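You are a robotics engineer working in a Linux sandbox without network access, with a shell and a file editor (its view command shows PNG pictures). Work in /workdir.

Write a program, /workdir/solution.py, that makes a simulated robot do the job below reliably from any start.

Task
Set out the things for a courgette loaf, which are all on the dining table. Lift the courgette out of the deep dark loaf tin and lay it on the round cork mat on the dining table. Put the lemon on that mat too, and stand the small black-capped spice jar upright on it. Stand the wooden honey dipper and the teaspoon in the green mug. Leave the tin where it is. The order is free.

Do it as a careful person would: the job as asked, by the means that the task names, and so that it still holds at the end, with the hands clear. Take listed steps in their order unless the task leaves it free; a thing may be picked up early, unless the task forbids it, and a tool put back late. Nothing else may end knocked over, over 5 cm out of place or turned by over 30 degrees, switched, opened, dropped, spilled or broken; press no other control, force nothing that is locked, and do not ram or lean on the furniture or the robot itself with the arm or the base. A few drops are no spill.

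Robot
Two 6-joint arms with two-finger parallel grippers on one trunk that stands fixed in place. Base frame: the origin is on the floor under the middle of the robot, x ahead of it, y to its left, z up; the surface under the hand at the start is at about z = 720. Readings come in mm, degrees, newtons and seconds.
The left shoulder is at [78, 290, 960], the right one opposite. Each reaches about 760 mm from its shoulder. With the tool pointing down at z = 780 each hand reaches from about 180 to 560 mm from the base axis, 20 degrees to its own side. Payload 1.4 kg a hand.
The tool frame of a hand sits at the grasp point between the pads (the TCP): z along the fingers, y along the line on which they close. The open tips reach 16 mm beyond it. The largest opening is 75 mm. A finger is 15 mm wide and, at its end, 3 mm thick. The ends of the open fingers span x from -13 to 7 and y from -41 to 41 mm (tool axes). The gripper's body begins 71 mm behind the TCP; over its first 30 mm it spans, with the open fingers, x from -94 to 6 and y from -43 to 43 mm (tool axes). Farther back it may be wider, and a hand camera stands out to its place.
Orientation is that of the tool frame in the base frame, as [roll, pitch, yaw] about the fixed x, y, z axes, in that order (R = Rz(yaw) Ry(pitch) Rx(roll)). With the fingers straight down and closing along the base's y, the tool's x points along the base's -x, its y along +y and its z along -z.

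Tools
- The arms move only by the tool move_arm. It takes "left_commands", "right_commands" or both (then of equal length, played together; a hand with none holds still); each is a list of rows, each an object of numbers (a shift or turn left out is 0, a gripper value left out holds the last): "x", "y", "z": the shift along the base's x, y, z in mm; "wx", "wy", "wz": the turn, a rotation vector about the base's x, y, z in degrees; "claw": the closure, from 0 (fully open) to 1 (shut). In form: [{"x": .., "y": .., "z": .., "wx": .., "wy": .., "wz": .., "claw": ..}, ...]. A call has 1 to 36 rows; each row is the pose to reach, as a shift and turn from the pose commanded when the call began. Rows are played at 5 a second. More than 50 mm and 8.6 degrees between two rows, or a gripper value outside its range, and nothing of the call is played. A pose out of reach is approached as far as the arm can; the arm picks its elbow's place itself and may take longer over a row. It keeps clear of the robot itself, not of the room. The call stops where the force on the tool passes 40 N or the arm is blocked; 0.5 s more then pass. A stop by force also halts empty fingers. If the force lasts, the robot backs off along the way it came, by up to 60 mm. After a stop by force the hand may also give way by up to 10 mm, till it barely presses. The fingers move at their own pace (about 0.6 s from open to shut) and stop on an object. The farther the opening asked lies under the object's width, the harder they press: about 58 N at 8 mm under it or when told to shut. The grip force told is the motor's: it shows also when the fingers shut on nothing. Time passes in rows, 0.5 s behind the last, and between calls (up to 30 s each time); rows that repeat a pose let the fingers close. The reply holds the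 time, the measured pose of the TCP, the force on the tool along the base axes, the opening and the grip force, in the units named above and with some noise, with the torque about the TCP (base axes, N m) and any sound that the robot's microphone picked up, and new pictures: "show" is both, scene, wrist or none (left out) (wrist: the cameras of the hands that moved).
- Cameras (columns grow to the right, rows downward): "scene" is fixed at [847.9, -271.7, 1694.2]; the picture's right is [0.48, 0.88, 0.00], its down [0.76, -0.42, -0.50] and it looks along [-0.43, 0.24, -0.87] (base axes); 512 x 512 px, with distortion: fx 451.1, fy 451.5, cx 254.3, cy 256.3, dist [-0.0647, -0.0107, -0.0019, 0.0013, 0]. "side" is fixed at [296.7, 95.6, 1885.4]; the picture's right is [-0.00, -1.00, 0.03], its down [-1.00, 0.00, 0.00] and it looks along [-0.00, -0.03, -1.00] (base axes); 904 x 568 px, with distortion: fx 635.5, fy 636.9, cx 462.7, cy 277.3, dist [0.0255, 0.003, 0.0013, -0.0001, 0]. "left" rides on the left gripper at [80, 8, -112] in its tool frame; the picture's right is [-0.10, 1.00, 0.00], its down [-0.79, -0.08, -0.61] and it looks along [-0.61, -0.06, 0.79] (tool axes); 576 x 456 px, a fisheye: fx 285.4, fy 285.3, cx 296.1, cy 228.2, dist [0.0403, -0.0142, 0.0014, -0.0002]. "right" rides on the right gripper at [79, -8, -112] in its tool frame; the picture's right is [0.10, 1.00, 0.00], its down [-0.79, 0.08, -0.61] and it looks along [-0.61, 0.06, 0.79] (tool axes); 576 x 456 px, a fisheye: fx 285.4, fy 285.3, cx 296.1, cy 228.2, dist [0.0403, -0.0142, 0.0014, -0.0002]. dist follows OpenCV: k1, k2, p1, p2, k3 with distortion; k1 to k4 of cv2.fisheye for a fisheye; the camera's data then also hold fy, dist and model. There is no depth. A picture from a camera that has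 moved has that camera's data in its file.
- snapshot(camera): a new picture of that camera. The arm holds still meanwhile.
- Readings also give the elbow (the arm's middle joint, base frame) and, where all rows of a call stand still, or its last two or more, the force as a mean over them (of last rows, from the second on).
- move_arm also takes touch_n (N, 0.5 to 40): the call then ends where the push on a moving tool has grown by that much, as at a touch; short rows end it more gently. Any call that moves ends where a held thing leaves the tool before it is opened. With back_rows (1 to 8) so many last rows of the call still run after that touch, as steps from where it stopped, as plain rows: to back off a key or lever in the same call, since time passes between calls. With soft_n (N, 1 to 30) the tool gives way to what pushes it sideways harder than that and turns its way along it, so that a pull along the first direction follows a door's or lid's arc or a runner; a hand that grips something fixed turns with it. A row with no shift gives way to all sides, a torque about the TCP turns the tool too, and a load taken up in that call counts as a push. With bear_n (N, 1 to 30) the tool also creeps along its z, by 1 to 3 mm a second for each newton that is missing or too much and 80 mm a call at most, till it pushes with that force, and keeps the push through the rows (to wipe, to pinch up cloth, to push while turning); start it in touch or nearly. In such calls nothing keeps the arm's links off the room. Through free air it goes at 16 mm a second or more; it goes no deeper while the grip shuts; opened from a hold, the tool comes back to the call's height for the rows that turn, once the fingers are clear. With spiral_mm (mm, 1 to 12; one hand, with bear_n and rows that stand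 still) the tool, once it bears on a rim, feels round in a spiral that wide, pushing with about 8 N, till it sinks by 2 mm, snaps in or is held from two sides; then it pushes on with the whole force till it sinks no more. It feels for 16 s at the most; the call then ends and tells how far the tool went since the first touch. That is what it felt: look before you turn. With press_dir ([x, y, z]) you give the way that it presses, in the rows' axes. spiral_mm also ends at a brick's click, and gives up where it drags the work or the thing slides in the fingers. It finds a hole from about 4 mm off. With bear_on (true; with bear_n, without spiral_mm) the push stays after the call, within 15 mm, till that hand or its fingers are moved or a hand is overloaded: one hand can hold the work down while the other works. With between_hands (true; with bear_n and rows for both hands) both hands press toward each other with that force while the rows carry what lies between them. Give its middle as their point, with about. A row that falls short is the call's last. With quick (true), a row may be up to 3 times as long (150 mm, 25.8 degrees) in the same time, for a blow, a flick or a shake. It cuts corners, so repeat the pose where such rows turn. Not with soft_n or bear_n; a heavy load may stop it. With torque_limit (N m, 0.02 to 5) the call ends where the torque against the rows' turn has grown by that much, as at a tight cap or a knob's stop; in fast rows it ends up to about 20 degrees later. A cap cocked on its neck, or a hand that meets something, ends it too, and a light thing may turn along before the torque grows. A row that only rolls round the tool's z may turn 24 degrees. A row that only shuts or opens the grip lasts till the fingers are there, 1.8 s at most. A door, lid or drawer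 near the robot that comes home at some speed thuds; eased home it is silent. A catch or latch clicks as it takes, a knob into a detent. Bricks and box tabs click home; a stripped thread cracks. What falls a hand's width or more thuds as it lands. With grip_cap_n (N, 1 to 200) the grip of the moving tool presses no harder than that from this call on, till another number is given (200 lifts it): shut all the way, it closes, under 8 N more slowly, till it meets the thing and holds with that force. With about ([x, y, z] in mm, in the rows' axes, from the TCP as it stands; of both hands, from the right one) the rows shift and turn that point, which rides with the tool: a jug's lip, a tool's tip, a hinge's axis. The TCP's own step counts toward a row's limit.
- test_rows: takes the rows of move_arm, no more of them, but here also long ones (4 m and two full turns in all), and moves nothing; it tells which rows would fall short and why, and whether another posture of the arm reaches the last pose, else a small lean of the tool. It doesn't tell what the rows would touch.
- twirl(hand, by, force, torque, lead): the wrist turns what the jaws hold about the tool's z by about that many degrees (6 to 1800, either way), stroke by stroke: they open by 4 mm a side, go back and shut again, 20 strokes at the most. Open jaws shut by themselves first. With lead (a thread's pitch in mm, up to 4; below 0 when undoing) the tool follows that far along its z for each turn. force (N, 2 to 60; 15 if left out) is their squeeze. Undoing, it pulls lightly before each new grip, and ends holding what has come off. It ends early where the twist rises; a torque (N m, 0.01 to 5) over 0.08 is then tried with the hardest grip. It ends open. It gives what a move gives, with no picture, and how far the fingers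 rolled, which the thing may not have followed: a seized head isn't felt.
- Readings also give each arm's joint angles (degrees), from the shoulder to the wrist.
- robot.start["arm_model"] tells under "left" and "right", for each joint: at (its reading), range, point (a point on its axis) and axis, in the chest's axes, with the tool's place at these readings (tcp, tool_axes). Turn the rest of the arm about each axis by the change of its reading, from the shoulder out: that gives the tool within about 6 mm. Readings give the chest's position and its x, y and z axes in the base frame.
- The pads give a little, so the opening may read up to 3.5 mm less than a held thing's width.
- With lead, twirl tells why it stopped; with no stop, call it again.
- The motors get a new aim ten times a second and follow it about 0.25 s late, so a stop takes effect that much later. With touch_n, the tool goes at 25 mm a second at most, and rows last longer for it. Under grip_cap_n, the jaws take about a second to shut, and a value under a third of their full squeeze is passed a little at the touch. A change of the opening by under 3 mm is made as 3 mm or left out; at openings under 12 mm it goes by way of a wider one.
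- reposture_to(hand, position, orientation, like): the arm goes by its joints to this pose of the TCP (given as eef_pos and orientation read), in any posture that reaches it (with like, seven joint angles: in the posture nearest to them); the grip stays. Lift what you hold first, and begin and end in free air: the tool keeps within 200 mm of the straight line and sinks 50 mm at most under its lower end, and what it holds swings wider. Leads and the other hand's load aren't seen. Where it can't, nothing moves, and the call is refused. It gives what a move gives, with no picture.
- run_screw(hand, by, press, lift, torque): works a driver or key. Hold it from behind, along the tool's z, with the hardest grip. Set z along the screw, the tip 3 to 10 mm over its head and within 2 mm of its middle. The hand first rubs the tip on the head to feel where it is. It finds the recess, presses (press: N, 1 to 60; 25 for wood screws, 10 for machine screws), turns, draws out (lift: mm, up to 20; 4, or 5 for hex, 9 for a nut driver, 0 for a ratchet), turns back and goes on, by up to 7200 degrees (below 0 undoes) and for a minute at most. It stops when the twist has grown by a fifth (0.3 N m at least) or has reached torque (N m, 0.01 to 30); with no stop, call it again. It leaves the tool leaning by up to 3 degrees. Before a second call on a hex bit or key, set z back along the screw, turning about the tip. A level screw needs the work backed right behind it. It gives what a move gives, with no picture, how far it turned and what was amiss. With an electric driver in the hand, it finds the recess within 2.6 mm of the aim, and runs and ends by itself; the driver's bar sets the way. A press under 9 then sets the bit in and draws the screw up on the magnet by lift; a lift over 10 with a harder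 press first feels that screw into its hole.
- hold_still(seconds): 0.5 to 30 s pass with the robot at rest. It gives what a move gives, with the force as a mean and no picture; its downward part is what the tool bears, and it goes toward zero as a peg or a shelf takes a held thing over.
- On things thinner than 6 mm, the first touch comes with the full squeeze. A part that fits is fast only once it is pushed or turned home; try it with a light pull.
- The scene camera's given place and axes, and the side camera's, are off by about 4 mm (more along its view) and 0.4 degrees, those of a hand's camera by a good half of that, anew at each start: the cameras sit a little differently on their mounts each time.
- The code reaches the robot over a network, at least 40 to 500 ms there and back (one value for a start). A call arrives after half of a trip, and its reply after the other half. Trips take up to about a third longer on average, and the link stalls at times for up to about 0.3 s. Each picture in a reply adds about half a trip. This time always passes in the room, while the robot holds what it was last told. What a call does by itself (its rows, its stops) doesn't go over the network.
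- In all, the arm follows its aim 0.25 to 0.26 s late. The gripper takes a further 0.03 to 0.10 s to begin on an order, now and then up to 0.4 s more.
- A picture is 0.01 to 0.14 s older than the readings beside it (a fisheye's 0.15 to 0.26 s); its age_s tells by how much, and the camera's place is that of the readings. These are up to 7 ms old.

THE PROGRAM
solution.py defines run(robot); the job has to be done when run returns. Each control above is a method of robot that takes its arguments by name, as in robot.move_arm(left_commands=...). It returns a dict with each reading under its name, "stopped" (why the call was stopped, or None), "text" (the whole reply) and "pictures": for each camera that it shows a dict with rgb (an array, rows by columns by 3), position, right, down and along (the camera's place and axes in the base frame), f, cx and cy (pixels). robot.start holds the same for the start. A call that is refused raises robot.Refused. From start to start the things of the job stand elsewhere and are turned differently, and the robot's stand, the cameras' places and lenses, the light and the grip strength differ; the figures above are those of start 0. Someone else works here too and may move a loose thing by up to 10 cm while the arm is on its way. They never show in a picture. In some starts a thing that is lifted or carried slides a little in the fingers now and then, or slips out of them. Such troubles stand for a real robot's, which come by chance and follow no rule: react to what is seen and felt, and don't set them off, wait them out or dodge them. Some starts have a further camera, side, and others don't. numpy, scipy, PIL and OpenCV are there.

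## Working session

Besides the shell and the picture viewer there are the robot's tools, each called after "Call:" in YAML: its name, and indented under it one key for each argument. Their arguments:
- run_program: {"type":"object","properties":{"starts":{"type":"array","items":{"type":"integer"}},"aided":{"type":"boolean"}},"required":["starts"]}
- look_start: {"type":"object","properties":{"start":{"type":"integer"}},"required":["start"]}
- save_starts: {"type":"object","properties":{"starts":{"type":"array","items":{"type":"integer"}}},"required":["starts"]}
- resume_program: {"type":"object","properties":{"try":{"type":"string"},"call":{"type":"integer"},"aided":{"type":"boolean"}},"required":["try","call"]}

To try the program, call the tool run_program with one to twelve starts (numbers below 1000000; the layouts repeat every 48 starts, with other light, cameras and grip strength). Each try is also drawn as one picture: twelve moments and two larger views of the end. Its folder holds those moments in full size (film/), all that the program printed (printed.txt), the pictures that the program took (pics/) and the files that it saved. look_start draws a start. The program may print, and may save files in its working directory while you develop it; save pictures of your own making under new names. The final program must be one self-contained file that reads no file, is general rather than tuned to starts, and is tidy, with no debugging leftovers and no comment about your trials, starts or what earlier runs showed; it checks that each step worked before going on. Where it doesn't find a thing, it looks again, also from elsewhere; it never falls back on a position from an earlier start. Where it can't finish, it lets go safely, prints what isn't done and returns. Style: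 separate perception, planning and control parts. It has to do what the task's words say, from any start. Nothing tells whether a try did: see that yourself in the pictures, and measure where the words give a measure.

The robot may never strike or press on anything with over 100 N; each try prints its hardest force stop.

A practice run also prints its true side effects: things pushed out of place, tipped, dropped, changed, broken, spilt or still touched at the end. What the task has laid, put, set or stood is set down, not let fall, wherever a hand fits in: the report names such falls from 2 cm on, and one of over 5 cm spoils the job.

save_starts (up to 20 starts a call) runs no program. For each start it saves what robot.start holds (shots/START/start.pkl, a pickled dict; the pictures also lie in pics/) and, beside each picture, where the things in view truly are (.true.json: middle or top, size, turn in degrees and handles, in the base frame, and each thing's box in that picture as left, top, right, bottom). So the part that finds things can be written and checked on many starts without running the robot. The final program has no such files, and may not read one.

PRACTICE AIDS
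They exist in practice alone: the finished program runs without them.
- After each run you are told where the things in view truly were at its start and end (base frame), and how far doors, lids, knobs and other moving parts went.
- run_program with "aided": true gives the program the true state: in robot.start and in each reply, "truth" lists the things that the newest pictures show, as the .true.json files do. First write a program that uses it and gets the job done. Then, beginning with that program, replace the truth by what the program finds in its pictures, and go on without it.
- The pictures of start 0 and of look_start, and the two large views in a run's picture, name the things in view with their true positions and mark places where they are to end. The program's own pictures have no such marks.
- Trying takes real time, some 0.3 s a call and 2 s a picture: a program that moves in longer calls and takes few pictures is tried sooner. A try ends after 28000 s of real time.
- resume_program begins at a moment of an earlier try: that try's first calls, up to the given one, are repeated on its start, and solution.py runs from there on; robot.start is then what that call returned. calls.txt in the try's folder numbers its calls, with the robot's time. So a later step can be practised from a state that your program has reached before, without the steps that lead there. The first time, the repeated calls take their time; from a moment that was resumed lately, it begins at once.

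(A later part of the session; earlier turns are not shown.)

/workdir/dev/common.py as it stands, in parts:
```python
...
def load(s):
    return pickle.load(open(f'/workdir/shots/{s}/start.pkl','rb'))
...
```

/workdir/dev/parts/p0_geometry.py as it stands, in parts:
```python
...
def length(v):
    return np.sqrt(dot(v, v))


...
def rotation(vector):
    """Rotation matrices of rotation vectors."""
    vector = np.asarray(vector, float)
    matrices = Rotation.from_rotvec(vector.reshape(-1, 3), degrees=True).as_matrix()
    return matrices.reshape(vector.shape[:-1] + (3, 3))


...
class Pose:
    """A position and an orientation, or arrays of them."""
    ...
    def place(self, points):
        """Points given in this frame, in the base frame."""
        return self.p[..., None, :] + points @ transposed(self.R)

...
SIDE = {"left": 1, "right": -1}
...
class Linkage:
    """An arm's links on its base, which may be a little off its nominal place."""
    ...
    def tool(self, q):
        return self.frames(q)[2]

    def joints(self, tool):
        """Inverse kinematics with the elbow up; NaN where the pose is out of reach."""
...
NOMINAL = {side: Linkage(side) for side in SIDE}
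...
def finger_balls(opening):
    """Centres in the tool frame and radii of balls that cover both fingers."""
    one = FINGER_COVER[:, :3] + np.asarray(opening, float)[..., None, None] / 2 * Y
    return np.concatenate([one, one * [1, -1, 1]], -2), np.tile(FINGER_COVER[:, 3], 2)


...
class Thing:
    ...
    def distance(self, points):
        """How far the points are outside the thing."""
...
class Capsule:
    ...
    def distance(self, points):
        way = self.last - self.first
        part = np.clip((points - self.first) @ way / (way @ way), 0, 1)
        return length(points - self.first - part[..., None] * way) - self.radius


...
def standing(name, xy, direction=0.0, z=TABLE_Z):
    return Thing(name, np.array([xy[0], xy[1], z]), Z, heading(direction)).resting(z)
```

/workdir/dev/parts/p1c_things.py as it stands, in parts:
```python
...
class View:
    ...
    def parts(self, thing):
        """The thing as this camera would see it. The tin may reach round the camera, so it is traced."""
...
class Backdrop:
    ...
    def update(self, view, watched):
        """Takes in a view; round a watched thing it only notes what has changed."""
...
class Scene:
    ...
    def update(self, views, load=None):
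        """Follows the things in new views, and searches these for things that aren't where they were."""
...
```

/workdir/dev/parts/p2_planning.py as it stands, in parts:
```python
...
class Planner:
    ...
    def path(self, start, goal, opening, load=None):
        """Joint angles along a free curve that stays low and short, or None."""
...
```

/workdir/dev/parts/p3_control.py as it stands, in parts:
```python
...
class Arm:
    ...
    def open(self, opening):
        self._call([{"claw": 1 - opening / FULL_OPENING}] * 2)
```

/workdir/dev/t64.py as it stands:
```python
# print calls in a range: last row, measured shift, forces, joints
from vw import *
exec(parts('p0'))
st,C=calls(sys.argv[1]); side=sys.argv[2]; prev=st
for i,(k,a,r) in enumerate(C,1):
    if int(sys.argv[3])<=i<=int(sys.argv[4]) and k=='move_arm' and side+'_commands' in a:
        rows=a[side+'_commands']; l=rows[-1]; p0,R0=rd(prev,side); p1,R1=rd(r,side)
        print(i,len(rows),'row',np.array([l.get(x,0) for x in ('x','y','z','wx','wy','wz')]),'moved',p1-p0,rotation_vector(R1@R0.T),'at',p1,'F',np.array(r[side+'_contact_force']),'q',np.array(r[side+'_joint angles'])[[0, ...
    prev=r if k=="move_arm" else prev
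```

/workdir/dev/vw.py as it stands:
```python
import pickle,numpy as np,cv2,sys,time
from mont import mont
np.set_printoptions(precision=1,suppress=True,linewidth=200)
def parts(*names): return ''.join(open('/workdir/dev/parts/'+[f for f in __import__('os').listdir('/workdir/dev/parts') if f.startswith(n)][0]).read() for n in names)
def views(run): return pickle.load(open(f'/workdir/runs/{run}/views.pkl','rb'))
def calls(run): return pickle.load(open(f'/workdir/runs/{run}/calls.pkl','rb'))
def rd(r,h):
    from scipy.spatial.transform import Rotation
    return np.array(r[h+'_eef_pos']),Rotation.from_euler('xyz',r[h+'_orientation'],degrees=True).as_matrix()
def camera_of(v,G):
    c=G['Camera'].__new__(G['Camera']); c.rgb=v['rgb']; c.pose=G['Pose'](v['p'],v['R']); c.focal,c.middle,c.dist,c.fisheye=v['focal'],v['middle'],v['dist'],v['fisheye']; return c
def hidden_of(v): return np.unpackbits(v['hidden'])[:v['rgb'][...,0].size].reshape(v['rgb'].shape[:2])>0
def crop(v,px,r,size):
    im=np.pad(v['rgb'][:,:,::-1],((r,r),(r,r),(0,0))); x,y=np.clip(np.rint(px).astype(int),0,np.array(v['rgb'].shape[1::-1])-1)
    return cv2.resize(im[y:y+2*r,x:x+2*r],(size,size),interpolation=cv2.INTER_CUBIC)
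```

View /workdir/runs/015_start25/film.png

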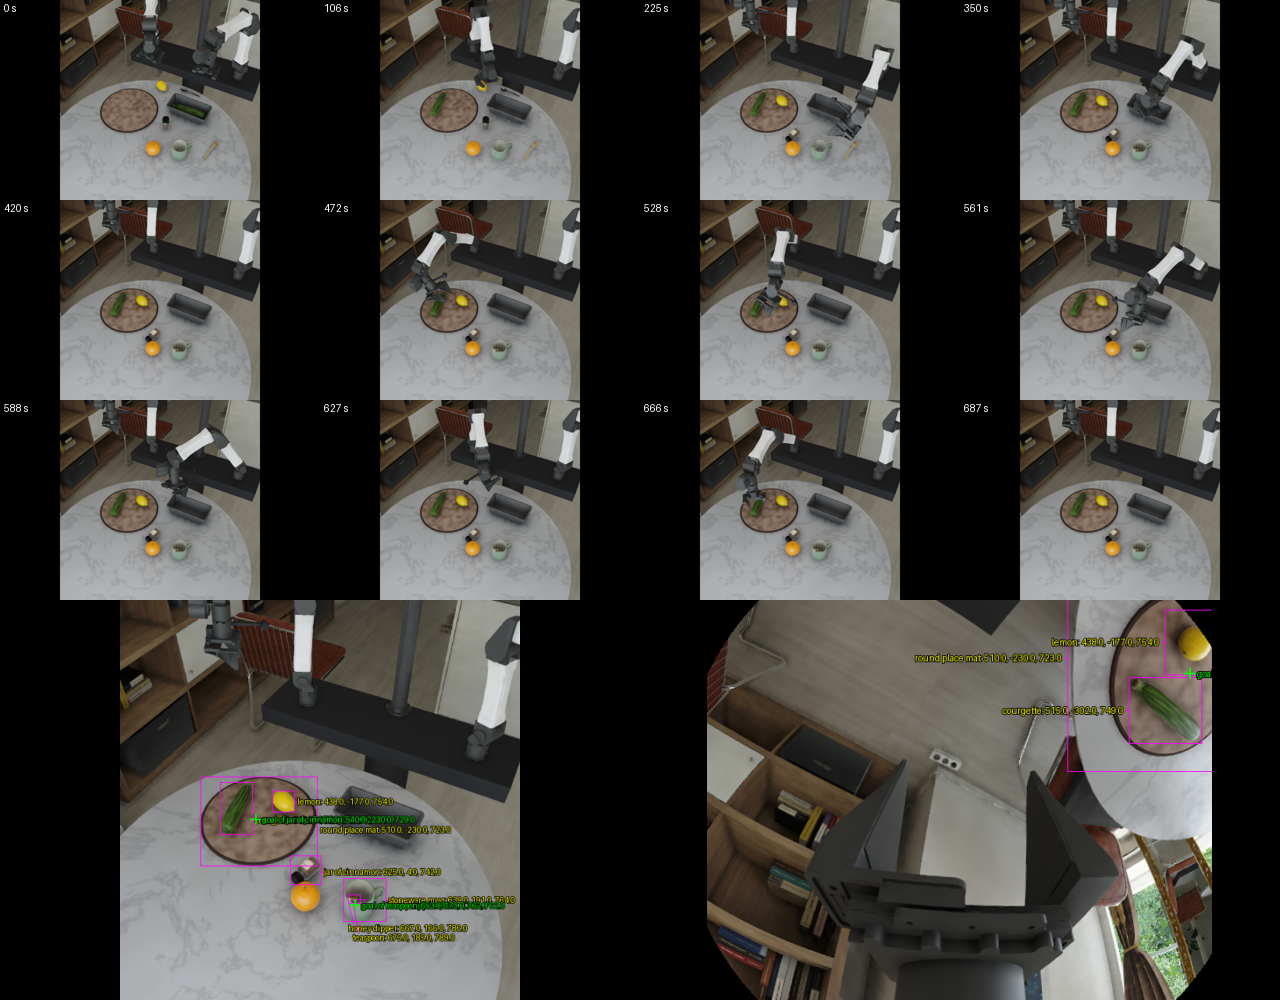

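```bash
cd /workdir/dev; cat t36.py; python3 t36.py 015_start25 "[23,24,25,26,27,37]" 3 570; python3 t64.py 015_start25 right 66 74; python3 - <<'E'
import pickle
V=pickle.load(open('/workdir/runs/015_start25/views.pkl','rb'))
for i in (22,23,24,25,26,27,28,32):
    print(i,V[i]['name'],[ (t['centre'],t['tilt'],t['yaw']) for t in V[i]['truth'] if 'jar' in t['name']], V[i]['things'].get('jar'))
E
```

```text
from data import *
run=sys.argv[1]; V=views(run); idx=eval(sys.argv[2])
ims=[]
for i in idx:
    im=V[i]['rgb'][:,:,::-1].copy(); cv2.putText(im,f"{i} {V[i]['name']}",(3,18),0,.6,(0,255,255),2); ims.append(im)
mont(ims,'a.png',int(sys.argv[3]) if len(sys.argv)>3 else 4,int(sys.argv[4]) if len(sys.argv)>4 else 500)
66 9 row [ 1.3  6.6 73.5  0.5 -0.8 -0.2] moved [ 1.6  5.6 67.2] [ 0.2 -0.1  0.1] at [ 436.4 -174.2  820. ] F [ 0.5  0.2 -4.1] q [ 24.5  37.   92.8  46.1  92.7 -50.7] w 74.6 0.0 {}
69 8 row [ 85.8 183.  -12.7  35.3  -3.5  11.2] moved [ 89.5 182.1  -0.4] [35.6 -5.1 10.4] at [525.9   7.9 819.6] F [-2.1 -0.9  0.5] q [ 28.7  55.3  63.2  36.2  62.7 -49.5] w 74.6 0.1 {}
71 10 row [ -1.2 -40.9  67.7   0.2  -1.1  -0.6] moved [ -1.  -36.7  55.6] [-0.2 -0.1 -0.5] at [524.9 -28.8 875.2] F [ 4.8  2.5 -0.2] q [ 25.1  47.6  64.2  44.3  61.6 -52.7] w 74.6 0.1 {}
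72 22 row [-349.8 -476.3  157.2   -2.7   36.  -141.8] moved [-346.7 -480.4  164.7] [  -2.7   34.7 -141.1] at [ 178.2 -509.2 1039.9] F [ 1.3 -0.5  0.5] q [-60.3  -5.   94.7  80.3  90.3   0.2] w 74.6 0.1 {}
22 scene [([529.0, 36.0, 762.0], 0, -123.0)] {'name': 'jar', 'centre': array([528.55166016,  37.21228325, 762.5       ]), 'axis': array([0., 0., 1.]), 'across': array([ 0.99217037, -0.12489177,  0.        ])}
23 right [([529.0, 36.0, 762.0], 0, -123.0)] {'name': 'jar', 'centre': array([528.81862699,  37.22245331, 762.5       ]), 'axis': array([0., 0., 1.]), 'across': array([ 0.99138672, -0.13096709,  0.        ])}
24 scene [([529.0, 36.0, 762.0], 0, -123.0)] {'name': 'jar', 'centre': array([528.81862699,  37.22245331, 762.5       ]), 'axis': array([0., 0., 1.]), 'across': array([ 0.99138672, -0.13096709,  0.        ])}
25 right [([627.0, 13.0, 742.0], 90, -103.0)] {'name': 'jar', 'centre': array([529.09588578,  37.2486434 , 762.5       ]), 'axis': array([0., 0., 1.]), 'across': array([ 0.99213657, -0.12516004,  0.        ])}
26 left [([625.0, 4.0, 742.0], 90, -103.0)] {'name': 'jar', 'centre': array([637.04950627,  32.43425522, 742.        ]), 'axis': array([ 0.95685816, -0.29055543,  0.        ]), 'across': array([0.29055543, 0.95685816, 0.        ])}
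27 scene [([625.0, 4.0, 742.0], 90, -103.0)] {'name': 'jar', 'centre': array([637.04950627,  32.43425522, 742.        ]), 'axis': array([ 0.95685816, -0.29055543,  0.        ]), 'across': array([0.29055543, 0.95685816, 0.        ])}
28 left [([625.0, 4.0, 742.0], 90, -103.0)] {'name': 'jar', 'centre': array([625.81918382,   5.42074243, 742.        ]), 'axis': array([ 0.97506032, -0.22194002,  0.        ]), 'across': array([0.22194002, 0.97506032, 0.        ])}
32 scene [([625.0, 4.0, 742.0], 90, -103.0)] {'name': 'jar', 'centre': array([625.81918382,   5.42074243, 742.        ]), 'axis': array([ 0.97506032, -0.22194002,  0.        ]), 'across': array([0.22194002, 0.97506032, 0.        ])}
```

View /workdir/dev/a.png

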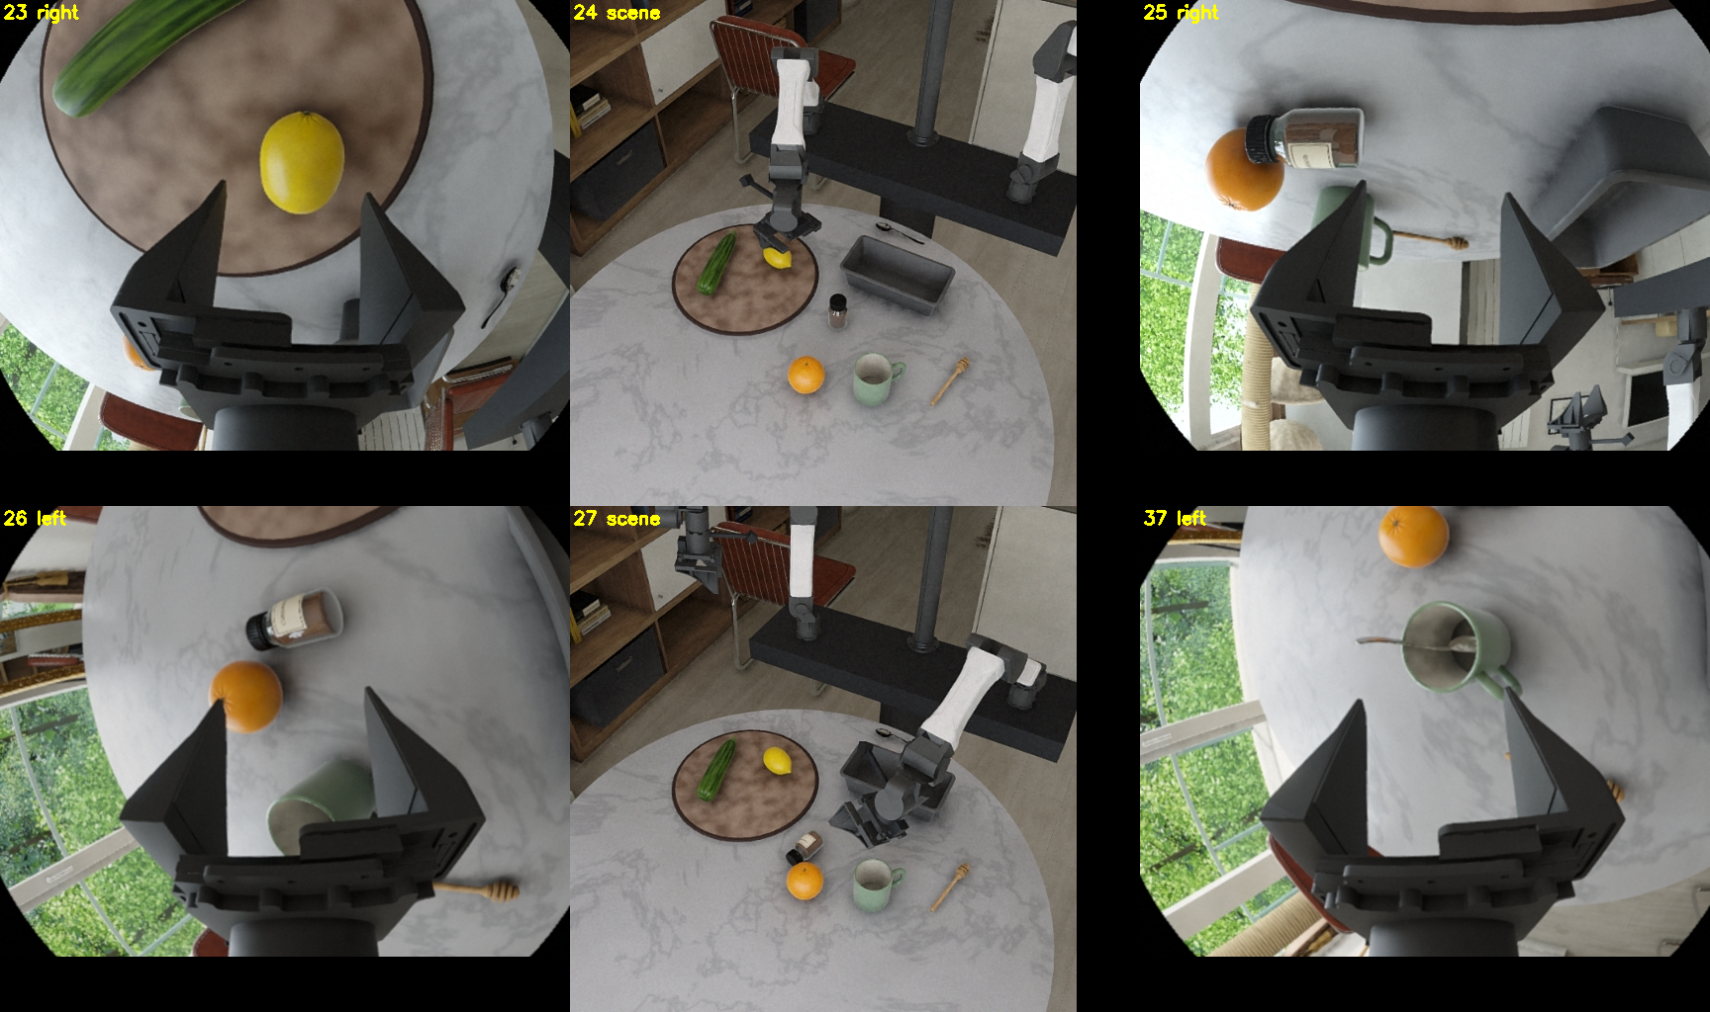

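```bash
cd /workdir/dev; cat data.py | head -60; cat t64.py; for s in 23 29; do grep -n -B3 -A6 SETBACK ../runs/015_start$s/log.txt | cut -c1-220; done
```

```text
"""Labelled views for perception work."""
from vw import *
import glob,os
NAMES={'courgette':'courgette','round place mat':'mat','lemon':'lemon','jar of cinnamon':'jar','honey dipper':'dipper','stoneware mug':'mug','teaspoon':'spoon','loaf tin':'tin','orange':'orange'}
RUNS=sorted([os.path.basename(d) for d in glob.glob('/workdir/runs/01[01]_*')],key=lambda d:int(d.split('start')[1]))
def labelled(run,G):
    """views with v['true'] = {name: Thing} for things at rest on a level surface, v['other'] = names held or in mug"""
    V=views(run); st,C=calls(run); known={NAMES[t['name']]:t for t in st['truth']}; mat0=np.array(known['mat']['centre'][:2])
    heading,standing,lying=G['heading'],G['standing'],G['lying']
    for v in V:
        known.update({NAMES[t['name']]:t for t in v['truth']}); shift=np.append(v['mat']-mat0,0)
        held=[a['load']['name'] for a in v['arms'].values() if a['load']]; v['true']={}; v['other']={}; v['listed']=[NAMES[t['name']] for t in v['truth']]; v['held']=held
        for n,t in known.items():
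            c=np.array(t['centre'])+shift; z=720 if t['foot_top_z'][0]<722 else 724 if n=='courgette' and c[1]>-60 else 726
            if n in held or n in('spoon','dipper') and t['foot_top_z'][1]>770 or c[2]<700: v['other'][n]=(c,t)
            elif n=='mug': v['true'][n]=standing(n,c-19.5*heading(t['yaw']),t['yaw'])
            elif n in('mat','orange') or n=='jar' and t['tilt']<20: v['true'][n]=standing(n,c,0.0,z)
            else: v['true'][n]=lying(n,c,t['yaw'],z)
        v['true'].setdefault('tin',lying('tin',v['true']['mat'].centre[:2]+[-140,340],-90.))
        v['true'].setdefault('orange',standing('orange',v['true']['tin'].centre[:2]+[330,-60]))
        v['cam']=camera_of(v,G); v['hid']=hidden_of(v)
    return V
# print calls in a range: last row, measured shift, forces, joints
from vw import *
exec(parts('p0'))
st,C=calls(sys.argv[1]); side=sys.argv[2]; prev=st
for i,(k,a,r) in enumerate(C,1):
    if int(sys.argv[3])<=i<=int(sys.argv[4]) and k=='move_arm' and side+'_commands' in a:
        rows=a[side+'_commands']; l=rows[-1]; p0,R0=rd(prev,side); p1,R1=rd(r,side)
        print(i,len(rows),'row',np.array([l.get(x,0) for x in ('x','y','z','wx','wy','wz')]),'moved',p1-p0,rotation_vector(R1@R0.T),'at',p1,'F',np.array(r[side+'_contact_force']),'q',np.array(r[side+'_joint angles'])[[0,1,3,4,5,6]],'w',r[side+'_gripper_width'],r[side+'_finger_force'],{x:y for x,y in a.items() if 'commands' not in x})
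    prev=r if k=="move_arm" else prev
57-c98 v34   miss [1.  0.6 0.7]
58-c99 v34   no registration
59-c99 v35   look left doubted ['spoon'] spoon [ 27.5 -72.8   0.3] 0
60:c99 v35 SETBACK it isn't where it was
61-c101 v35   visit left [233.  160.2 726.7]
62-c103 v37   look left scene
63-c103 v37 spoon left grasps 209 spots 6912 cost 6.4 hold [-28.7  -0.8  11.2] axis [84.1 -0.  54.1] open 31.7
64-c105 v38   look left
65-c106 v38   miss [1.  0.6 1.1]
66-c107 v39   look left
39-c73 v24   look right scene dipper [-1.9  0.7  3.5] 0
40-c73 v24 jar right grasps 149 spots 888 cost 0.5 hold [-7.5 -1.8 -3.6] axis [-59.4  -0.  -80.5] open 75.0
41-c75 v25   look right jar [ -1.1 -14.1  21. ] 0 dipper [-1.9  0.6  3.5] 0
42:c75 v25 SETBACK it isn't where it was
43-c78 v25   visit left [640.9  80.2 742. ]
44-c80 v27   look left scene dipper [-1.8  0.9  3.5] 0
45-c81 v27 jar right grasps 105 spots 888 cost 2.0 hold [-8.3 -1.6 -1.2] axis [-77.5  -0.  -63.2] open 72.5
46-c83 v28   look right
47-c84 v28   miss [0.6 0.6 1.2]
48-c85 v28   no registration
```

```bash
cd /workdir/dev; cat vw.py; cat > t68.py <<'E'
# clearance of the commanded rows of a call from a jar standing at given places
from data import *
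G={}; exec(open('parts/p0_geometry.py').read(),G); globals().update(G)
run,call,view=sys.argv[1],int(sys.argv[2]),int(sys.argv[3]); side='right'
st,C=calls(run); V=views(run); v=V[view]
k,a,r=C[call-1]; prev=[c[2] for c in C[:call-1] if c[0]=='move_arm'][-1]
p0,R0=rd(prev,side); p1,R1=rd(r,side); err=v['arms'][side]['q']-NOMINAL[side].joints(Pose(p1,R1)); L=Linkage(side,v['arms'][side]['base'])
print('err',err)
f,rad=finger_balls(75.)
for row in a[side+'_commands']:
    q=NOMINAL[side].joints(Pose(p0+[row[x] for x in 'xyz'],rotation([row[x] for x in('wx','wy','wz')])@R0))+err
    t=L.tool(q); c=t.place(f)
    print(t.p,'tips',t.place(np.array([[0,-37.5,16],[0,37.5,16]])).ravel(),[round((standing('jar',xy).distance(c)-rad).min(),1) for xy in eval(sys.argv[4])])
print(r['time_s']-prev['time_s'])
E
python3 t68.py 015_start25 69 25 "[(529,37),(563,28),(585,22)]"; python3 t64.py 015_start29 right 72 76;  python3 t68.py 015_start29 74 25 "[(548,53),(640,66)]"; python3 - <<'E'
import pickle
V=pickle.load(open('/workdir/runs/015_start29/views.pkl','rb'))
for i in (23,24,25,26,27,28):
    print(i,V[i]['name'],[ (t['centre'],t['tilt'],t['yaw']) for t in V[i]['truth'] if 'jar' in t['name']], V[i]['things'].get('jar'))
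E
grep -l "isn't where it was" ../runs/01[345]_*/log.txt
```

```text
import pickle,numpy as np,cv2,sys,time
from mont import mont
np.set_printoptions(precision=1,suppress=True,linewidth=200)
def parts(*names): return ''.join(open('/workdir/dev/parts/'+[f for f in __import__('os').listdir('/workdir/dev/parts') if f.startswith(n)][0]).read() for n in names)
def views(run): return pickle.load(open(f'/workdir/runs/{run}/views.pkl','rb'))
def calls(run): return pickle.load(open(f'/workdir/runs/{run}/calls.pkl','rb'))
def rd(r,h):
    from scipy.spatial.transform import Rotation
    return np.array(r[h+'_eef_pos']),Rotation.from_euler('xyz',r[h+'_orientation'],degrees=True).as_matrix()
def camera_of(v,G):
    c=G['Camera'].__new__(G['Camera']); c.rgb=v['rgb']; c.pose=G['Pose'](v['p'],v['R']); c.focal,c.middle,c.dist,c.fisheye=v['focal'],v['middle'],v['dist'],v['fisheye']; return c
def hidden_of(v): return np.unpackbits(v['hidden'])[:v['rgb'][...,0].size].reshape(v['rgb'].shape[:2])>0
def crop(v,px,r,size):
    im=np.pad(v['rgb'][:,:,::-1],((r,r),(r,r),(0,0))); x,y=np.clip(np.rint(px).astype(int),0,np.array(v['rgb'].shape[1::-1])-1)
    return cv2.resize(im[y:y+2*r,x:x+2*r],(size,size),interpolation=cv2.INTER_CUBIC)
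err [0.5 0.1 0.7 3.8 2.  1.1]
[ 440.9 -180.   827.7] tips [ 477.6 -190.9  813.8  405.4 -171.1  809.7] [np.float64(139.8), np.float64(139.9), np.float64(143.6)]
[ 451.1 -159.7  825.8] tips [ 487.8 -169.3  810.7  415.3 -150.1  808.9] [np.float64(125.8), np.float64(124.7), np.float64(127.9)]
[ 469.9 -128.1  822.8] tips [ 507.  -135.4  807.6  434.3 -117.2  806.3] [np.float64(110.4), np.float64(107.1), np.float64(109.2)]
[486.4 -95.5 817.1] tips [ 523.9 -100.3  801.8  450.8  -83.7  801.4] [np.float64(97.2), np.float64(91.9), np.float64(93.0)]
[501.2 -63.1 810.9] tips [538.9 -65.  795.6 465.3 -50.6 796. ] [np.float64(72.1), np.float64(64.3), np.float64(66.4)]
[513.9 -31.2 804.8] tips [551.8 -30.1 789.9 477.8 -18.4 790.9] [np.float64(44.2), np.float64(30.2), np.float64(32.7)]
[521.9  -7.8 800.4] tips [559.9  -4.4 786.1 485.5   5.  787.2] [np.float64(28.3), np.float64(5.9), np.float64(9.4)]
[524.3  -0.1 799. ] tips [562.3   4.  784.8 487.8  12.6 786. ] [np.float64(24.7), np.float64(-1.4), np.float64(3.1)]
5.0
74 7 row [ 97.  161.4 -20.7  31.7  -1.2 -11.6] moved [102.8 157.9  -6.7] [ 32.   -2.6 -11.7] at [546.1  17.1 817. ] F [ 0.3 -0.8  0.9] q [ 28.5  59.4  56.9  35.   63.6 -43.1] w 74.9 0.1 {}
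76 10 row [ -6.  -45.4  61.7   0.1  -0.5  -0.2] moved [ -8.7 -39.5  49.9] [ 0.   0.2 -0.1] at [537.4 -22.4 866.9] F [ 5.5  2.5 -1.1] q [ 24.9  49.6  63.3  40.1  61.8 -46.4] w 74.9 0.0 {}
err [-0.1  0.1  0.4  1.6 -0.2  1.4]
[ 447.2 -145.2  827.6] tips [ 485.2 -143.8  813.1  410.3 -143.1  810.3] [np.float64(135.7), np.float64(190.5)]
[ 459.9 -124.6  826.1] tips [ 497.9 -123.7  811.3  423.  -120.2  809.3] [np.float64(123.1), np.float64(173.0)]
[483.5 -91.2 823.2] tips [521.8 -90.7 809.4 447.3 -82.9 806.3] [np.float64(110.2), np.float64(149.0)]
[505.  -56.8 816. ] tips [543.5 -56.6 802.7 469.5 -44.9 799.9] [np.float64(81.4), np.float64(125.6)]
[524.3 -22.1 807.1] tips [562.9 -21.8 793.8 489.4  -7.  792.5] [np.float64(50.7), np.float64(89.7)]
[537.    3.7 799.7] tips [575.5   4.4 786.4 502.3  20.9 786.8] [np.float64(33.1), np.float64(63.0)]
[540.8  12.2 797.1] tips [579.3  13.1 783.8 506.2  30.  784.8] [np.float64(25.6), np.float64(54.7)]
4.5
23 right [([548.0, 53.0, 762.0], 0, -128.0)] {'name': 'jar', 'centre': array([548.93966212,  49.92113542, 762.5       ]), 'axis': array([0., 0., 1.]), 'across': array([0.97448102, 0.22446992, 0.        ])}
24 scene [([548.0, 53.0, 762.0], 0, -128.0)] {'name': 'jar', 'centre': array([548.93966212,  49.92113542, 762.5       ]), 'axis': array([0., 0., 1.]), 'across': array([0.97448102, 0.22446992, 0.        ])}
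25 right [([640.0, 69.0, 763.0], 1, -114.0)] {'name': 'jar', 'centre': array([549.04640466,  50.00215996, 762.5       ]), 'axis': array([0., 0., 1.]), 'across': array([0.97317052, 0.23008508, 0.        ])}
26 left [([640.0, 69.0, 762.0], 0, -114.0)] {'name': 'jar', 'centre': array([640.85782992,  80.17487893, 742.        ]), 'axis': array([-0.43218135, -0.90178672,  0.        ]), 'across': array([ 0.90178672, -0.43218135,  0.        ])}
27 scene [([640.0, 69.0, 762.0], 0, -114.0)] {'name': 'jar', 'centre': array([640.85782992,  80.17487893, 742.        ]), 'axis': array([-0.43218135, -0.90178672,  0.        ]), 'across': array([ 0.90178672, -0.43218135,  0.        ])}
28 right [([640.0, 69.0, 762.0], 0, -114.0)] {'name': 'jar', 'centre': array([641.17888717,  66.24326438, 762.5       ]), 'axis': array([0., 0., 1.]), 'across': array([0.99997568, 0.00697354, 0.        ])}
../runs/013_start16/log.txt
../runs/015_start23/log.txt
../runs/015_start25/log.txt
../runs/015_start29/log.txt
```

```bash
cd /workdir/dev; grep -l "Scene(" t*.py; cat t59.py | head -60; grep -n -B4 -A3 SETBACK ../runs/013_start16/log.txt | cut -c1-200; cut -c1-220 ../runs/015_start26/log.txt | tail -32
```

```text
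t42.py
t46.py
t49.py
t56.py
from data import *
exec(parts('p0','p1a','p1b','p1c_th'))
cv2.setNumThreads(1)
class Cal:
    v=None
    def part(s,k): return s.v[k]
    def edge_room(s,xy): return s.v['table'][2]-length(xy-s.v['table'][:2])
exec(open('inmug.py').read())
cases=pickle.load(open('mugs.pkl','rb')); R=[]; ims=[]
for c in cases:
    v=c['v']; cal=Cal(); cal.v=v; cam=camera_of(v,globals()); view=View(v['name'],cam,hidden_of(v),cal); view.white=bare_marble(v['rgb'],view.marble)[1]; mug=Thing(**c['mug'])
    ray=mug.centre+44*Z-v['p']
    for name in UTENSILS:
        t0=time.time(); s,th=seen_in_mug(name,mug,view); dt=time.time()-t0
        e=length((th.centre-c['inside'][name][0])) if name in c['inside'] else -1
        R.append((name,name in c['inside'],s,c['tag'],length(ray),angle_between(ray,-Z),e,len(c['inside']),th,c))
print(dt)
for name in UTENSILS:
    for inside in (True,False):
        S=sorted([r for r in R if r[0]==name and r[1]==inside and r[5]<35 and r[4]<330],key=lambda r:r[2]*(1 if inside else -1))
        print(name,inside,len(S),'pct',np.percentile([r[2] for r in S],[0,10,25,50,75,90,100]))
        print('   ',*['%s %.0f(d%.0f s%.0f e%.0f)'%(r[3],r[2],r[4],r[5],r[6]) for r in S[:8]])
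        if inside: print('    near top views',*['%.0f/e%.0f'%(r[2],r[6]) for r in S if r[5]<22 and r[4]<280])
        for r in S[:6]:
            v=r[9]['v']; cam=camera_of(v,globals()); mug=Thing(**r[9]['mug']); cc=mug.centre+44*Z; rad=int(95*cam.focal[0]/length(cc-v['p'])); px=cam.project(cc)
            im=np.clip(crop(v,px,rad,320)*1.2,0,255).astype(np.uint8)
            for s_ in (-66,-40,-15,15):
                q=(cam.project(r[8].centre+s_*r[8].axis)-np.rint(px)+rad+.5)*160/rad; cv2.circle(im,(int(q[0]),int(q[1])),2,(0,0,255),-1)
            cv2.putText(im,'%s %s %s %.0f'%(r[3],name,inside,r[2]),(3,18),0,.5,(0,255,255),1); ims.append(im)
mont(ims,'a.png',6,320)
39-c64 v22   landed None [-0.5  1.1 -0.3] [-4.5, -1.8, -0.3]
40-c68 v24   look right scene mug [-0.9  0.   0. ] 111
41-c68 v24 jar right grasps 134 spots 816 cost 0.2 hold [-8.5 -3.9  2.7] axis [-52.7  -0.  -85. ] open 74.8
42-c70 v25   look right mug [-0.7 -0.4  0. ] 110 jar [111.6 -13.2  -0.5] 0 lemon [-5.1 -1.5 -0.8] -7
43:c70 v25 SETBACK it isn't where it was
44-c73 v25   visit left [510.6  31.2 762.5]
45-c75 v27   look left scene mug [-0.7 -0.1  0. ] 110 lemon [-4.9 -1.5 -0.8] -7
46-c76 v27 jar right grasps 422 spots 888 cost 0.5 hold [-7.8 -3.5 -0.3] axis [-64.5  -0.  -76.4] open 74.8
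--
97-c150 v56   look left scene mug [-0.5 -0.1  0. ] 112 lemon [-4.4 -1.8 -0.8] -4
98-c150 v56   load spoon [30.9 -0.  10. ] [99.9 -0.  -3.3] width 2.4 z 811.9 945.6 | off [-0.2  2.5 13.9] yaw 68.0 111.1 tilt 104 -70.7 [804.0, 946.0]
99-c151 v56   says heard: thud
100-c151 v56   says stopped in row 5 (left hand): the held thing left the tool; the commanded pose is now the measured one
101:c151 v56 SETBACK a move was stopped: stopped in row 5 (left hand): the held thing left the tool; the commanded pose is now the measured one
102-c154 v56   visit left [637.3 176.9 789.4]
103-c156 v58   look left scene doubted ['dipper'] mug [0.1 0.1 0. ] 110 lemon [-4.4 -1.8 -0.8] -5
104-c156 v58 spoon left grasps 15 spots 6912 cost inf
--
110-c163 v60   miss [ 0.6 -0.6 -0.8]
111-c164 v60   no registration
112-c164 v61   look left doubted ['dipper'] mug [-0.1  0.4  0. ] 110 lemon [-4.4 -1.7 -0.8] -5
113-c166 v61   gripped 0.0 13.1
114:c166 v61 SETBACK the fingers didn't get it
115-c169 v61   visit left [618.9 170.7 792. ]
116-c171 v63   look left scene mug [-0.6 -0.4  0. ] 111 lemon [-4.4 -1.9 -0.8] -5
117-c171 v63 spoon left grasps 500 spots 6912 cost 7.6 hold [-26.5   4.1  12.9] axis [99.4  0.  11.4] open 24.9
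c120 v43   load dipper [-24.4  -0.   22.6] [-93.   -0.   36.7] width 7.1 z 761.3 785.2 | off [ 2.7 -2.6  0.5] yaw -40.0 -44.2 tilt 93 3.9 [752.0, 786.0]
c120 v43   place 6912 [468.2 297.5 801.9] [  0.   37.5 -92.7]
c123 v45   look left scene spoon [-0.5  4.4  0.3] 0
c123 v45   load dipper [-24.4  -0.   22.6] [-93.   -0.   36.7] width 7.1 z 836.3 968.2 | off [ 0.5 -3.3 -0.7] yaw 100.0 89.5 tilt 100 -68.7 [832.0, 974.0]
c123 v45   in hand  head moved [0. 0. 0.] err [ 0.5 -3.3 -0.7] -> [ 0.5 -3.3 -0.7]
c124 v45   miss [-0.1  0.1  0.2]
c127 v47   look left scene spoon [-0.5  4.   0.3] 0
c127 v47   load dipper [-24.4  -0.   22.6] [-93.   -0.   36.7] width 7.1 z 788.6 920.0 | off [ 1.9 -3.   0.9] yaw 101.0 91.1 tilt 101 -68.1 [784.0, 926.0]
c129 v47   stood [-4.   1.3 -2. ] [-3.6, -1.7, 1.2]
c132 v47   visit left [469.4 294.2 784.8]
c134 v49   in mug dipper [ 10.8  56.4 -81.8] [-3.6 -4.   3.7]
c134 v49   look left scene
c136 v50   look scene
c136 v50 spoon left grasps 0 spots 6912 cost inf
c136 v50 spoon right grasps 4 spots 6912 cost inf
c136 v50 spoon left grasps 0 spots 2504 cost inf
c136 v50 spoon right grasps 4 spots 659 cost 9.9 hold [-3.2  0.5  9.6] axis [ 96.   -0.  -27.9] open 20.0
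c138 v50   no registration
c138 v51   look right
c138 v51 SETBACK there is no room for the hand
c142 v51   visit left [220.7 205.3 726.7]
c144 v53   look left scene lemon [-3.  -1.9 -0.8] 7
c144 v53 spoon left grasps 0 spots 6912 cost inf
c145 v53 spoon right grasps 0 spots 6912 cost inf
c145 v53 spoon left grasps 0 spots 2499 cost inf
c145 v53 spoon right grasps 0 spots 662 cost inf
c146 v54   look scene lemon [-3.4 -1.3 -0.8] 7
c146 v54 spoon left grasps 0 spots 6912 cost inf
c146 v54 spoon right grasps 0 spots 6912 cost inf
c146 v54 spoon left grasps 0 spots 2499 cost inf
c146 v54 spoon right grasps 0 spots 662 cost inf
c147 v55   look scene lemon [-3.6 -1.1 -0.8] 7
```

```bash
cd /workdir/dev; sed -n 50,64p ../runs/015_start23/log.txt | cut -c1-200; python3 t64.py 015_start23 left 92 101; python3 - <<'E'
import pickle
V=pickle.load(open('/workdir/runs/015_start23/views.pkl','rb'))
for i in (32,33,34,35,36,37):
    print(i,V[i]['name'],[ (t['centre'],t['tilt'],t['yaw']) for t in V[i]['truth'] if 'spoon' in t['name']])
E
cat t56.py; grep -A14 SETBACK ../runs/015_start24/log.txt | cut -c1-200;  grep -m1 -A14 SETBACK ../runs/015_start26/log.txt | cut -c1-200
```

```text
c80 v29   place 864 [ 558.5 -155.7  768.5] [  0.   0. 100.]
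c83 v31   look right scene
c83 v31   load jar [-8.9 -0.  -2.8] [-41.8  -0.  -90.8] width 43.2 z 768.5 853.7 | off [-0.1  0.5 -2.1] yaw -99.0 19.1 tilt 0 89.7 [770.0, 856.0]
c90 v31   landed None [ 3.2  1.5 -1.3] [0.2, 0.7, -0.9]
c94 v33   look right scene
c95 v33 spoon left grasps 484 spots 6912 cost 1.5 hold [-26.    1.4  11.7] axis [94.6 -0.  32.4] open 27.2
c97 v34   look left spoon [ 16.5 -44.8   0.3] 0
c98 v34   miss [1.  0.6 0.7]
c99 v34   no registration
c99 v35   look left doubted ['spoon'] spoon [ 27.5 -72.8   0.3] 0
c99 v35 SETBACK it isn't where it was
c101 v35   visit left [233.  160.2 726.7]
c103 v37   look left scene
c103 v37 spoon left grasps 209 spots 6912 cost 6.4 hold [-28.7  -0.8  11.2] axis [84.1 -0.  54.1] open 31.7
c105 v38   look left
96 15 row [  55.  -305.9 -240.   -25.    19.6   26.9] moved [  55.  -304.2 -240.5] [-24.3  19.5  26.6] at [233.9 205.7 797.7] F [ 2.6  2.  -1. ] q [  1.   13.7 144.6  34.8  72.7  85.4] w 27.2 0.1 {}
98 8 row [ -1.3 -11.4 -31.6   0.4   0.1   1. ] moved [ -0.2 -10.8 -29.7] [ 0.3 -0.3  0.8] at [233.7 194.9 768. ] F [ 2.   1.7 -0.4] q [  4.   20.4 146.7  24.6  72.1  89.4] w 27.2 0.0 {}
100 8 row [ 8.2 12.5 32.6  0.3 -0.7 -0.3] moved [ 3.5  9.7 29.9] [-0.3  0.2  0.3] at [237.2 204.6 797.9] F [-1.  -0.9 -2.6] q [  1.   13.7 144.5  34.4  72.4  86.6] w 27.2 0.0 {}
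101 8 row [ 10.3 -19.2  64.   -8.1  -3.1 -37.5] moved [ 12.  -18.2  65.7] [ -8.1  -3.9 -37.3] at [249.2 186.4 863.6] F [-2.1  0.8 -2.4] q [  8.7  15.7 123.7  58.4  72.8  54.6] w 74.8 0.1 {}
32 right [([232.0, 158.0, 727.0], 0, -92.0)]
33 scene [([232.0, 158.0, 727.0], 0, -92.0)]
34 left [([249.0, 113.0, 727.0], 2, -91.0)]
35 left [([260.0, 85.0, 727.0], 13, -91.0)]
36 left [([260.0, 85.0, 727.0], 13, -91.0)]
37 scene [([260.0, 85.0, 727.0], 13, -91.0)]
# in-mug quality with and without the utensil
from data import *
exec(parts('p0','p1a','p1b','p1c_th'))
cv2.setNumThreads(1)
class Cal:
    v=None
    def part(s,k): return s.v[k]
    def edge_room(s,xy): return s.v['table'][2]-length(xy-s.v['table'][:2])
out=[]
for d in sorted(glob.glob('/workdir/runs/01[134]_*')):
    run=os.path.basename(d)
    if not os.path.exists(d+'/views.pkl'): continue
    V=labelled(run,globals()); n=0
    for i,v in enumerate(V):
        if v['name']=='scene' or 'mug' not in v['things'] or v['held']: continue
        mug=Thing(**v['things']['mug']); ray=mug.centre+44*Z-v['p']
        if length(ray)>420: continue
        cal=Cal(); cal.v=v; sc=Scene(cal); view=View(v['name'],v['cam'],v['hid'],cal); view.white=bare_marble(v['rgb'],view.marble)[1]
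        sc.things={k:Thing(**t) for k,t in v['things'].items()}; sc.doubted=set()
        inside=[k for k in UTENSILS if k in v['other'] and v['other'][k][1]['foot_top_z'][1]>800]
        if not inside or n>8: continue
        words=[]
        for name in ('dipper','spoon'):
            m=sc._match(leaning(name,mug,np.zeros(2),0.),[view],None)
            if m is None or m.shares.max()<.4: continue
            if name in inside: sc.things[name]=m.thing
            words+=[name,'IN ' if name in inside else 'out','q %.2f sh %.2f'%(m.quality,m.shares.max())]
            if name in inside: words+=['err %.0f'%length(m.thing.centre-v['other'][name][0])]
        if words: n+=1; print(run,i,'d %.0f slope %.0f'%(length(ray),angle_between(ray,-Z)),*words,flush=True)
c78 v27 SETBACK a move was stopped: stopped in row 8 (right hand): the held thing left the tool; the commanded pose is now the measured one
c78 v27 SETBACK it slipped from the fingers
c82 v27   visit left [559.4 135.2 762.5]
c84 v29   look left scene tin [4.2 0.  0. ] -1
c85 v29 jar right grasps 112 spots 912 cost 1.2 hold [-10.3  -1.8  -0.3] axis [-78.4  -0.  -62.1] open 74.1
c87 v29   no registration
c87 v30   look right tin [4.2 0.  0. ] -1
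c90 v30   miss [-0.1 -1.2 -2.1]
c91 v30   no registration
c91 v31   look right tin [4.2 0.  0. ] -1
c94 v31   miss [ 1.4 -1.7 -0.1]
c95 v31   no registration
c95 v32   look right tin [4.2 0.  0. ] -1
c96 v32   gripped 43.3 16.8
c98 v32   miss [0.7 0.6 1.7]
c100 v34   look right scene tin [ 4.5 -0.1  0. ] -1
c51 v18 SETBACK a move was stopped: stopped in row 16 (right hand): the held thing left the tool; the commanded pose is now the measured one
c51 v18 SETBACK it slipped from the fingers
c54 v18   visit right [234.8 -21.3 748.8]
c56 v20   look right scene dipper [-2.1  2.4  3.5] -1 lemon [-1.7 -0.3 -0.8] 6
c56 v20 lemon right grasps 445 spots 1074 cost 0.8 hold [-7.4 -0.  -0. ] axis [-96.3  -0.  -27.1] open 74.7
c59 v21   look right dipper [-1.9  2.4  3.5] -1 spoon [-4.4  1.4  0.3] 2 lemon [-1.3 -1.2 -0.8] 6
c60 v21   miss [ 0.7 -0.1  1. ]
c61 v22   look right dipper [-1.9  2.4  3.5] -1 spoon [-4.4  1.4  0.3] 2 lemon [-1.2 -1.2 -0.8] 6
c62 v22   miss [1.  0.2 1.3]
c63 v23   look right dipper [-2.   2.3  3.5] -1 spoon [-4.4  1.4  0.3] 2 lemon [-0.6 -0.9 -0.8] 6
c64 v23   gripped 53.8 10.0
c65 v23   miss [-2.1 -0.3  1.6]
c67 v25   look right scene dipper [-2.1  2.6  3.5] -1 spoon [-6.3  2.2  0.3] 3
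c67 v25   load lemon [-7.4 -0.  -4. ] [-96.3  -0.  -27.1] width 53.8 z 763.3 820.9 | off [ 3.9 -0.3  2.3] yaw -27.0 -32.8 tilt 25 -0.3 [746.0, 836.0]
c67 v25   place 1072 [ 387.8 -128.9  754.8] [ 25.9 -96.6   0. ]
```

```bash
cd /workdir/dev; cat > t69.py <<'E'
# collect calibrations (base error, joint error near the beam) of the runs
from data import *
exec(parts('p0'))
out=[]
for d in sorted(glob.glob('/workdir/runs/01[1345]_*')):
    run=os.path.basename(d)
    if not os.path.exists(d+'/views.pkl'): continue
    V=views(run); st,C=calls(run); cal={}
    for side in SIDE:
        vs=[v for v in V if v['name']==side]
        v=min(vs[2:],key=lambda v:length(Linkage(side).tool(v['arms'][side]['q']).p-[220,80,760]))
        r=[c[2] for c in C[:v['call']] if c[0]=='move_arm'][-1]
        err=v['arms'][side]['q']-NOMINAL[side].joints(Pose(*rd(r,side))); cal[side]=(v['arms'][side]['base'],err)
        t=Linkage(side,cal[side][0]).tool(v['arms'][side]['q']); body=t.place(np.array([[-44,0,-85.]]))[0]-Pose(*rd(r,side)).place(np.array([[-44,0,-85.]]))[0]
        print(run,side,t.p,'body true-nominal',body,end=' | ')
    print(); out.append(cal)
pickle.dump(out,open('cals.pkl','wb'))
E
python3 t69.py
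```

```text
011_start13 left [276.5  73.2 764.1] body true-nominal [-3.4 -2.3  0.8] | 011_start13 right [417.5  57.5 778.6] body true-nominal [-4.4  2.5 -1.7] | 
011_start14 left [301.4  85.4 768. ] body true-nominal [ 2.2 -4.4 -0.9] | 011_start14 right [421.8 105.4 749.6] body true-nominal [ 4.9 -7.4 -3.9] | 
011_start15 left [242.3 197.8 761.3] body true-nominal [-4.3 -1.8 -1.3] | 011_start15 right [245.7 -17.5 745.2] body true-nominal [  5.  -10.7  -3.2] | 
011_start16 left [279.4 111.  766.3] body true-nominal [5.4 4.6 0.3] | 011_start16 right [419.5 110.9 750.8] body true-nominal [12.  -6.8 -7.2] | 
011_start17 left [260.2 204.5 764.6] body true-nominal [ 7.3 -1.3  0.4] | 011_start17 right [369.8 115.4 749.3] body true-nominal [  7.9  -7.  -10.2] | 
011_start18 left [255.4 133.5 765. ] body true-nominal [ 3.6  6.7 -2.3] | 011_start18 right [218.  -37.4 781.9] body true-nominal [ 2.  -1.2 -6.6] | 
011_start19 left [252.8   0.2 739.7] body true-nominal [19.3 22.  -9.3] | 011_start19 right [370.  117.7 780.4] body true-nominal [-0.4  5.6 -2.5] | 
011_start20 left [228.4 232.8 762.8] body true-nominal [ 8.4  7.  -0.3] | 011_start20 right [216.3  19.1 751.2] body true-nominal [ 5.2  5.  -3.2] | 
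011_start21 left [211.3 161.9 766.6] body true-nominal [ 0.6  4.6 -1.1] | 011_start21 right [220.2 -34.9 783.4] body true-nominal [ 4.8 -2.  -6.7] | 
011_start22 left [312.  228.7 742.5] body true-nominal [ 1.  -0.5  4. ] | 011_start22 right [419.8 117.2 749.1] body true-nominal [ 13.  -10.1  -9.7] | 
011_start3 left [287.3  31.1 769.3] body true-nominal [11.8 10.1 -2.9] | 011_start3 right [417.   51.8 778.6] body true-nominal [  4.9 -12.   -4.4] | 
011_start6 left [197.1 192.9 766.2] body true-nominal [ 0.2 -7.1 -1.5] | 011_start6 right [320.4 149.2 774.9] body true-nominal [  5.3 -12.   -8.5] | 
013_start12 left [269.  143.3 744.5] body true-nominal [ 1.5  1.6 -0.8] | 013_start12 right [319.1 -18.6 854.1] body true-nominal [ 0.6 -6.  -2.8] | 
013_start16 left [282.6 109.8 742.9] body true-nominal [ 3.6  3.9 -0.5] | 013_start16 right [307.1 -89.6 747. ] body true-nominal [ 9.6 -7.  -5. ] | 
013_start17 left [256.7  86.  772.9] body true-nominal [12.2 14.  -2.6] | 013_start17 right [371.3 103.8 779.1] body true-nominal [  6.8  -7.1 -11.4] | 
013_start19 left [260.1  -6.8 742.5] body true-nominal [20.7 21.4 -6.9] | 013_start19 right [369.8 111.3 777.4] body true-nominal [-1.3  6.4 -2.4] | 
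013_start6 left [258.7 105.2 858.3] body true-nominal [ 1.5 -5.1 -1. ] | 013_start6 right [315.2 135.1 810.8] body true-nominal [  5.2 -11.5  -9.1] | 
014_start14 left [303.3  70.2 772.4] body true-nominal [ 3.7 -4.2 -0.9] | 014_start14 right [414.9  79.8 807.9] body true-nominal [ 4.2 -5.8 -3.6] | 
014_start16 left [277.5 106.  768.3] body true-nominal [6.7 4.6 2.5] | 014_start16 right [306.5 -89.6 747.7] body true-nominal [ 9.6 -7.  -5.5] | 
014_start18 left [258.8 126.4 770.1] body true-nominal [ 4.   7.  -2.5] | 014_start18 right [259.9 150.3 771.1] body true-nominal [ 2.7 -2.2 -6.8] | 
014_start28 left [208.6  95.8 743. ] body true-nominal [-11.4 -13.   -1.9] | 014_start28 right [369.4 109.  778.8] body true-nominal [ 11.4 -12.7  -7.9] | 
014_start3 left [287.3  38.1 771.2] body true-nominal [12.  11.  -4.2] | 014_start3 right [420.2  58.4 750.6] body true-nominal [  3.3 -10.8  -1.7] | 
014_start30 left [309.9  83.1 768.6] body true-nominal [-4.8 -4.4  2.1] | 014_start30 right [363.2  11.  869.8] body true-nominal [-1.8  1.5 -1.8] | 
015_start23 left [260.8 114.9 742.5] body true-nominal [-6.3  1.2  7.9] | 015_start23 right [370.  108.6 778. ] body true-nominal [ 0.4  6.  -3.7] | 
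015_start24 left [262.   40.6 772. ] body true-nominal [12.8 10.9 -7.6] | 015_start24 right [371.3  94.1 778.8] body true-nominal [-2.6 -4.7 -3.6] | 
015_start25 left [206.1  76.8 744.1] body true-nominal [-3.2 -2.1 -2.7] | 015_start25 right [370.9 110.1 776.4] body true-nominal [ 8.7 -7.5 -4.8] | 
015_start26 left [249.6 216.5 865.2] body true-nominal [5.3 6.  1.3] | 015_start26 right [206.   10.2 753.6] body true-nominal [ 3.2 -1.8 -3.4] | 
015_start27 left [245.3  39.6 740.1] body true-nominal [ 1.2 -1.8 -1.1] | 015_start27 right [372.2 109.2 778.7] body true-nominal [ 3.9 -0.1 -0.7] | 
015_start29 left [217.3 102.6 771.2] body true-nominal [ 8.2  2.3 -2.9] | 015_start29 right [370.7 129.1 810.2] body true-nominal [ 6.3 -8.1 -5.4] | 
015_start31 left [291.  252.1 780.9] body true-nominal [ 6.9 -9.3  0.3] | 015_start31 right [277.9  24.4 774.1] body true-nominal [-6.3  1.5 -2.3] | 
015_start7 left [261.5  -3.9 769.9] body true-nominal [ 4.4  0.6 -4.3] | 015_start7 right [418.4  61.1 778.8] body true-nominal [  7.8 -11.2  -8.7] | 
```

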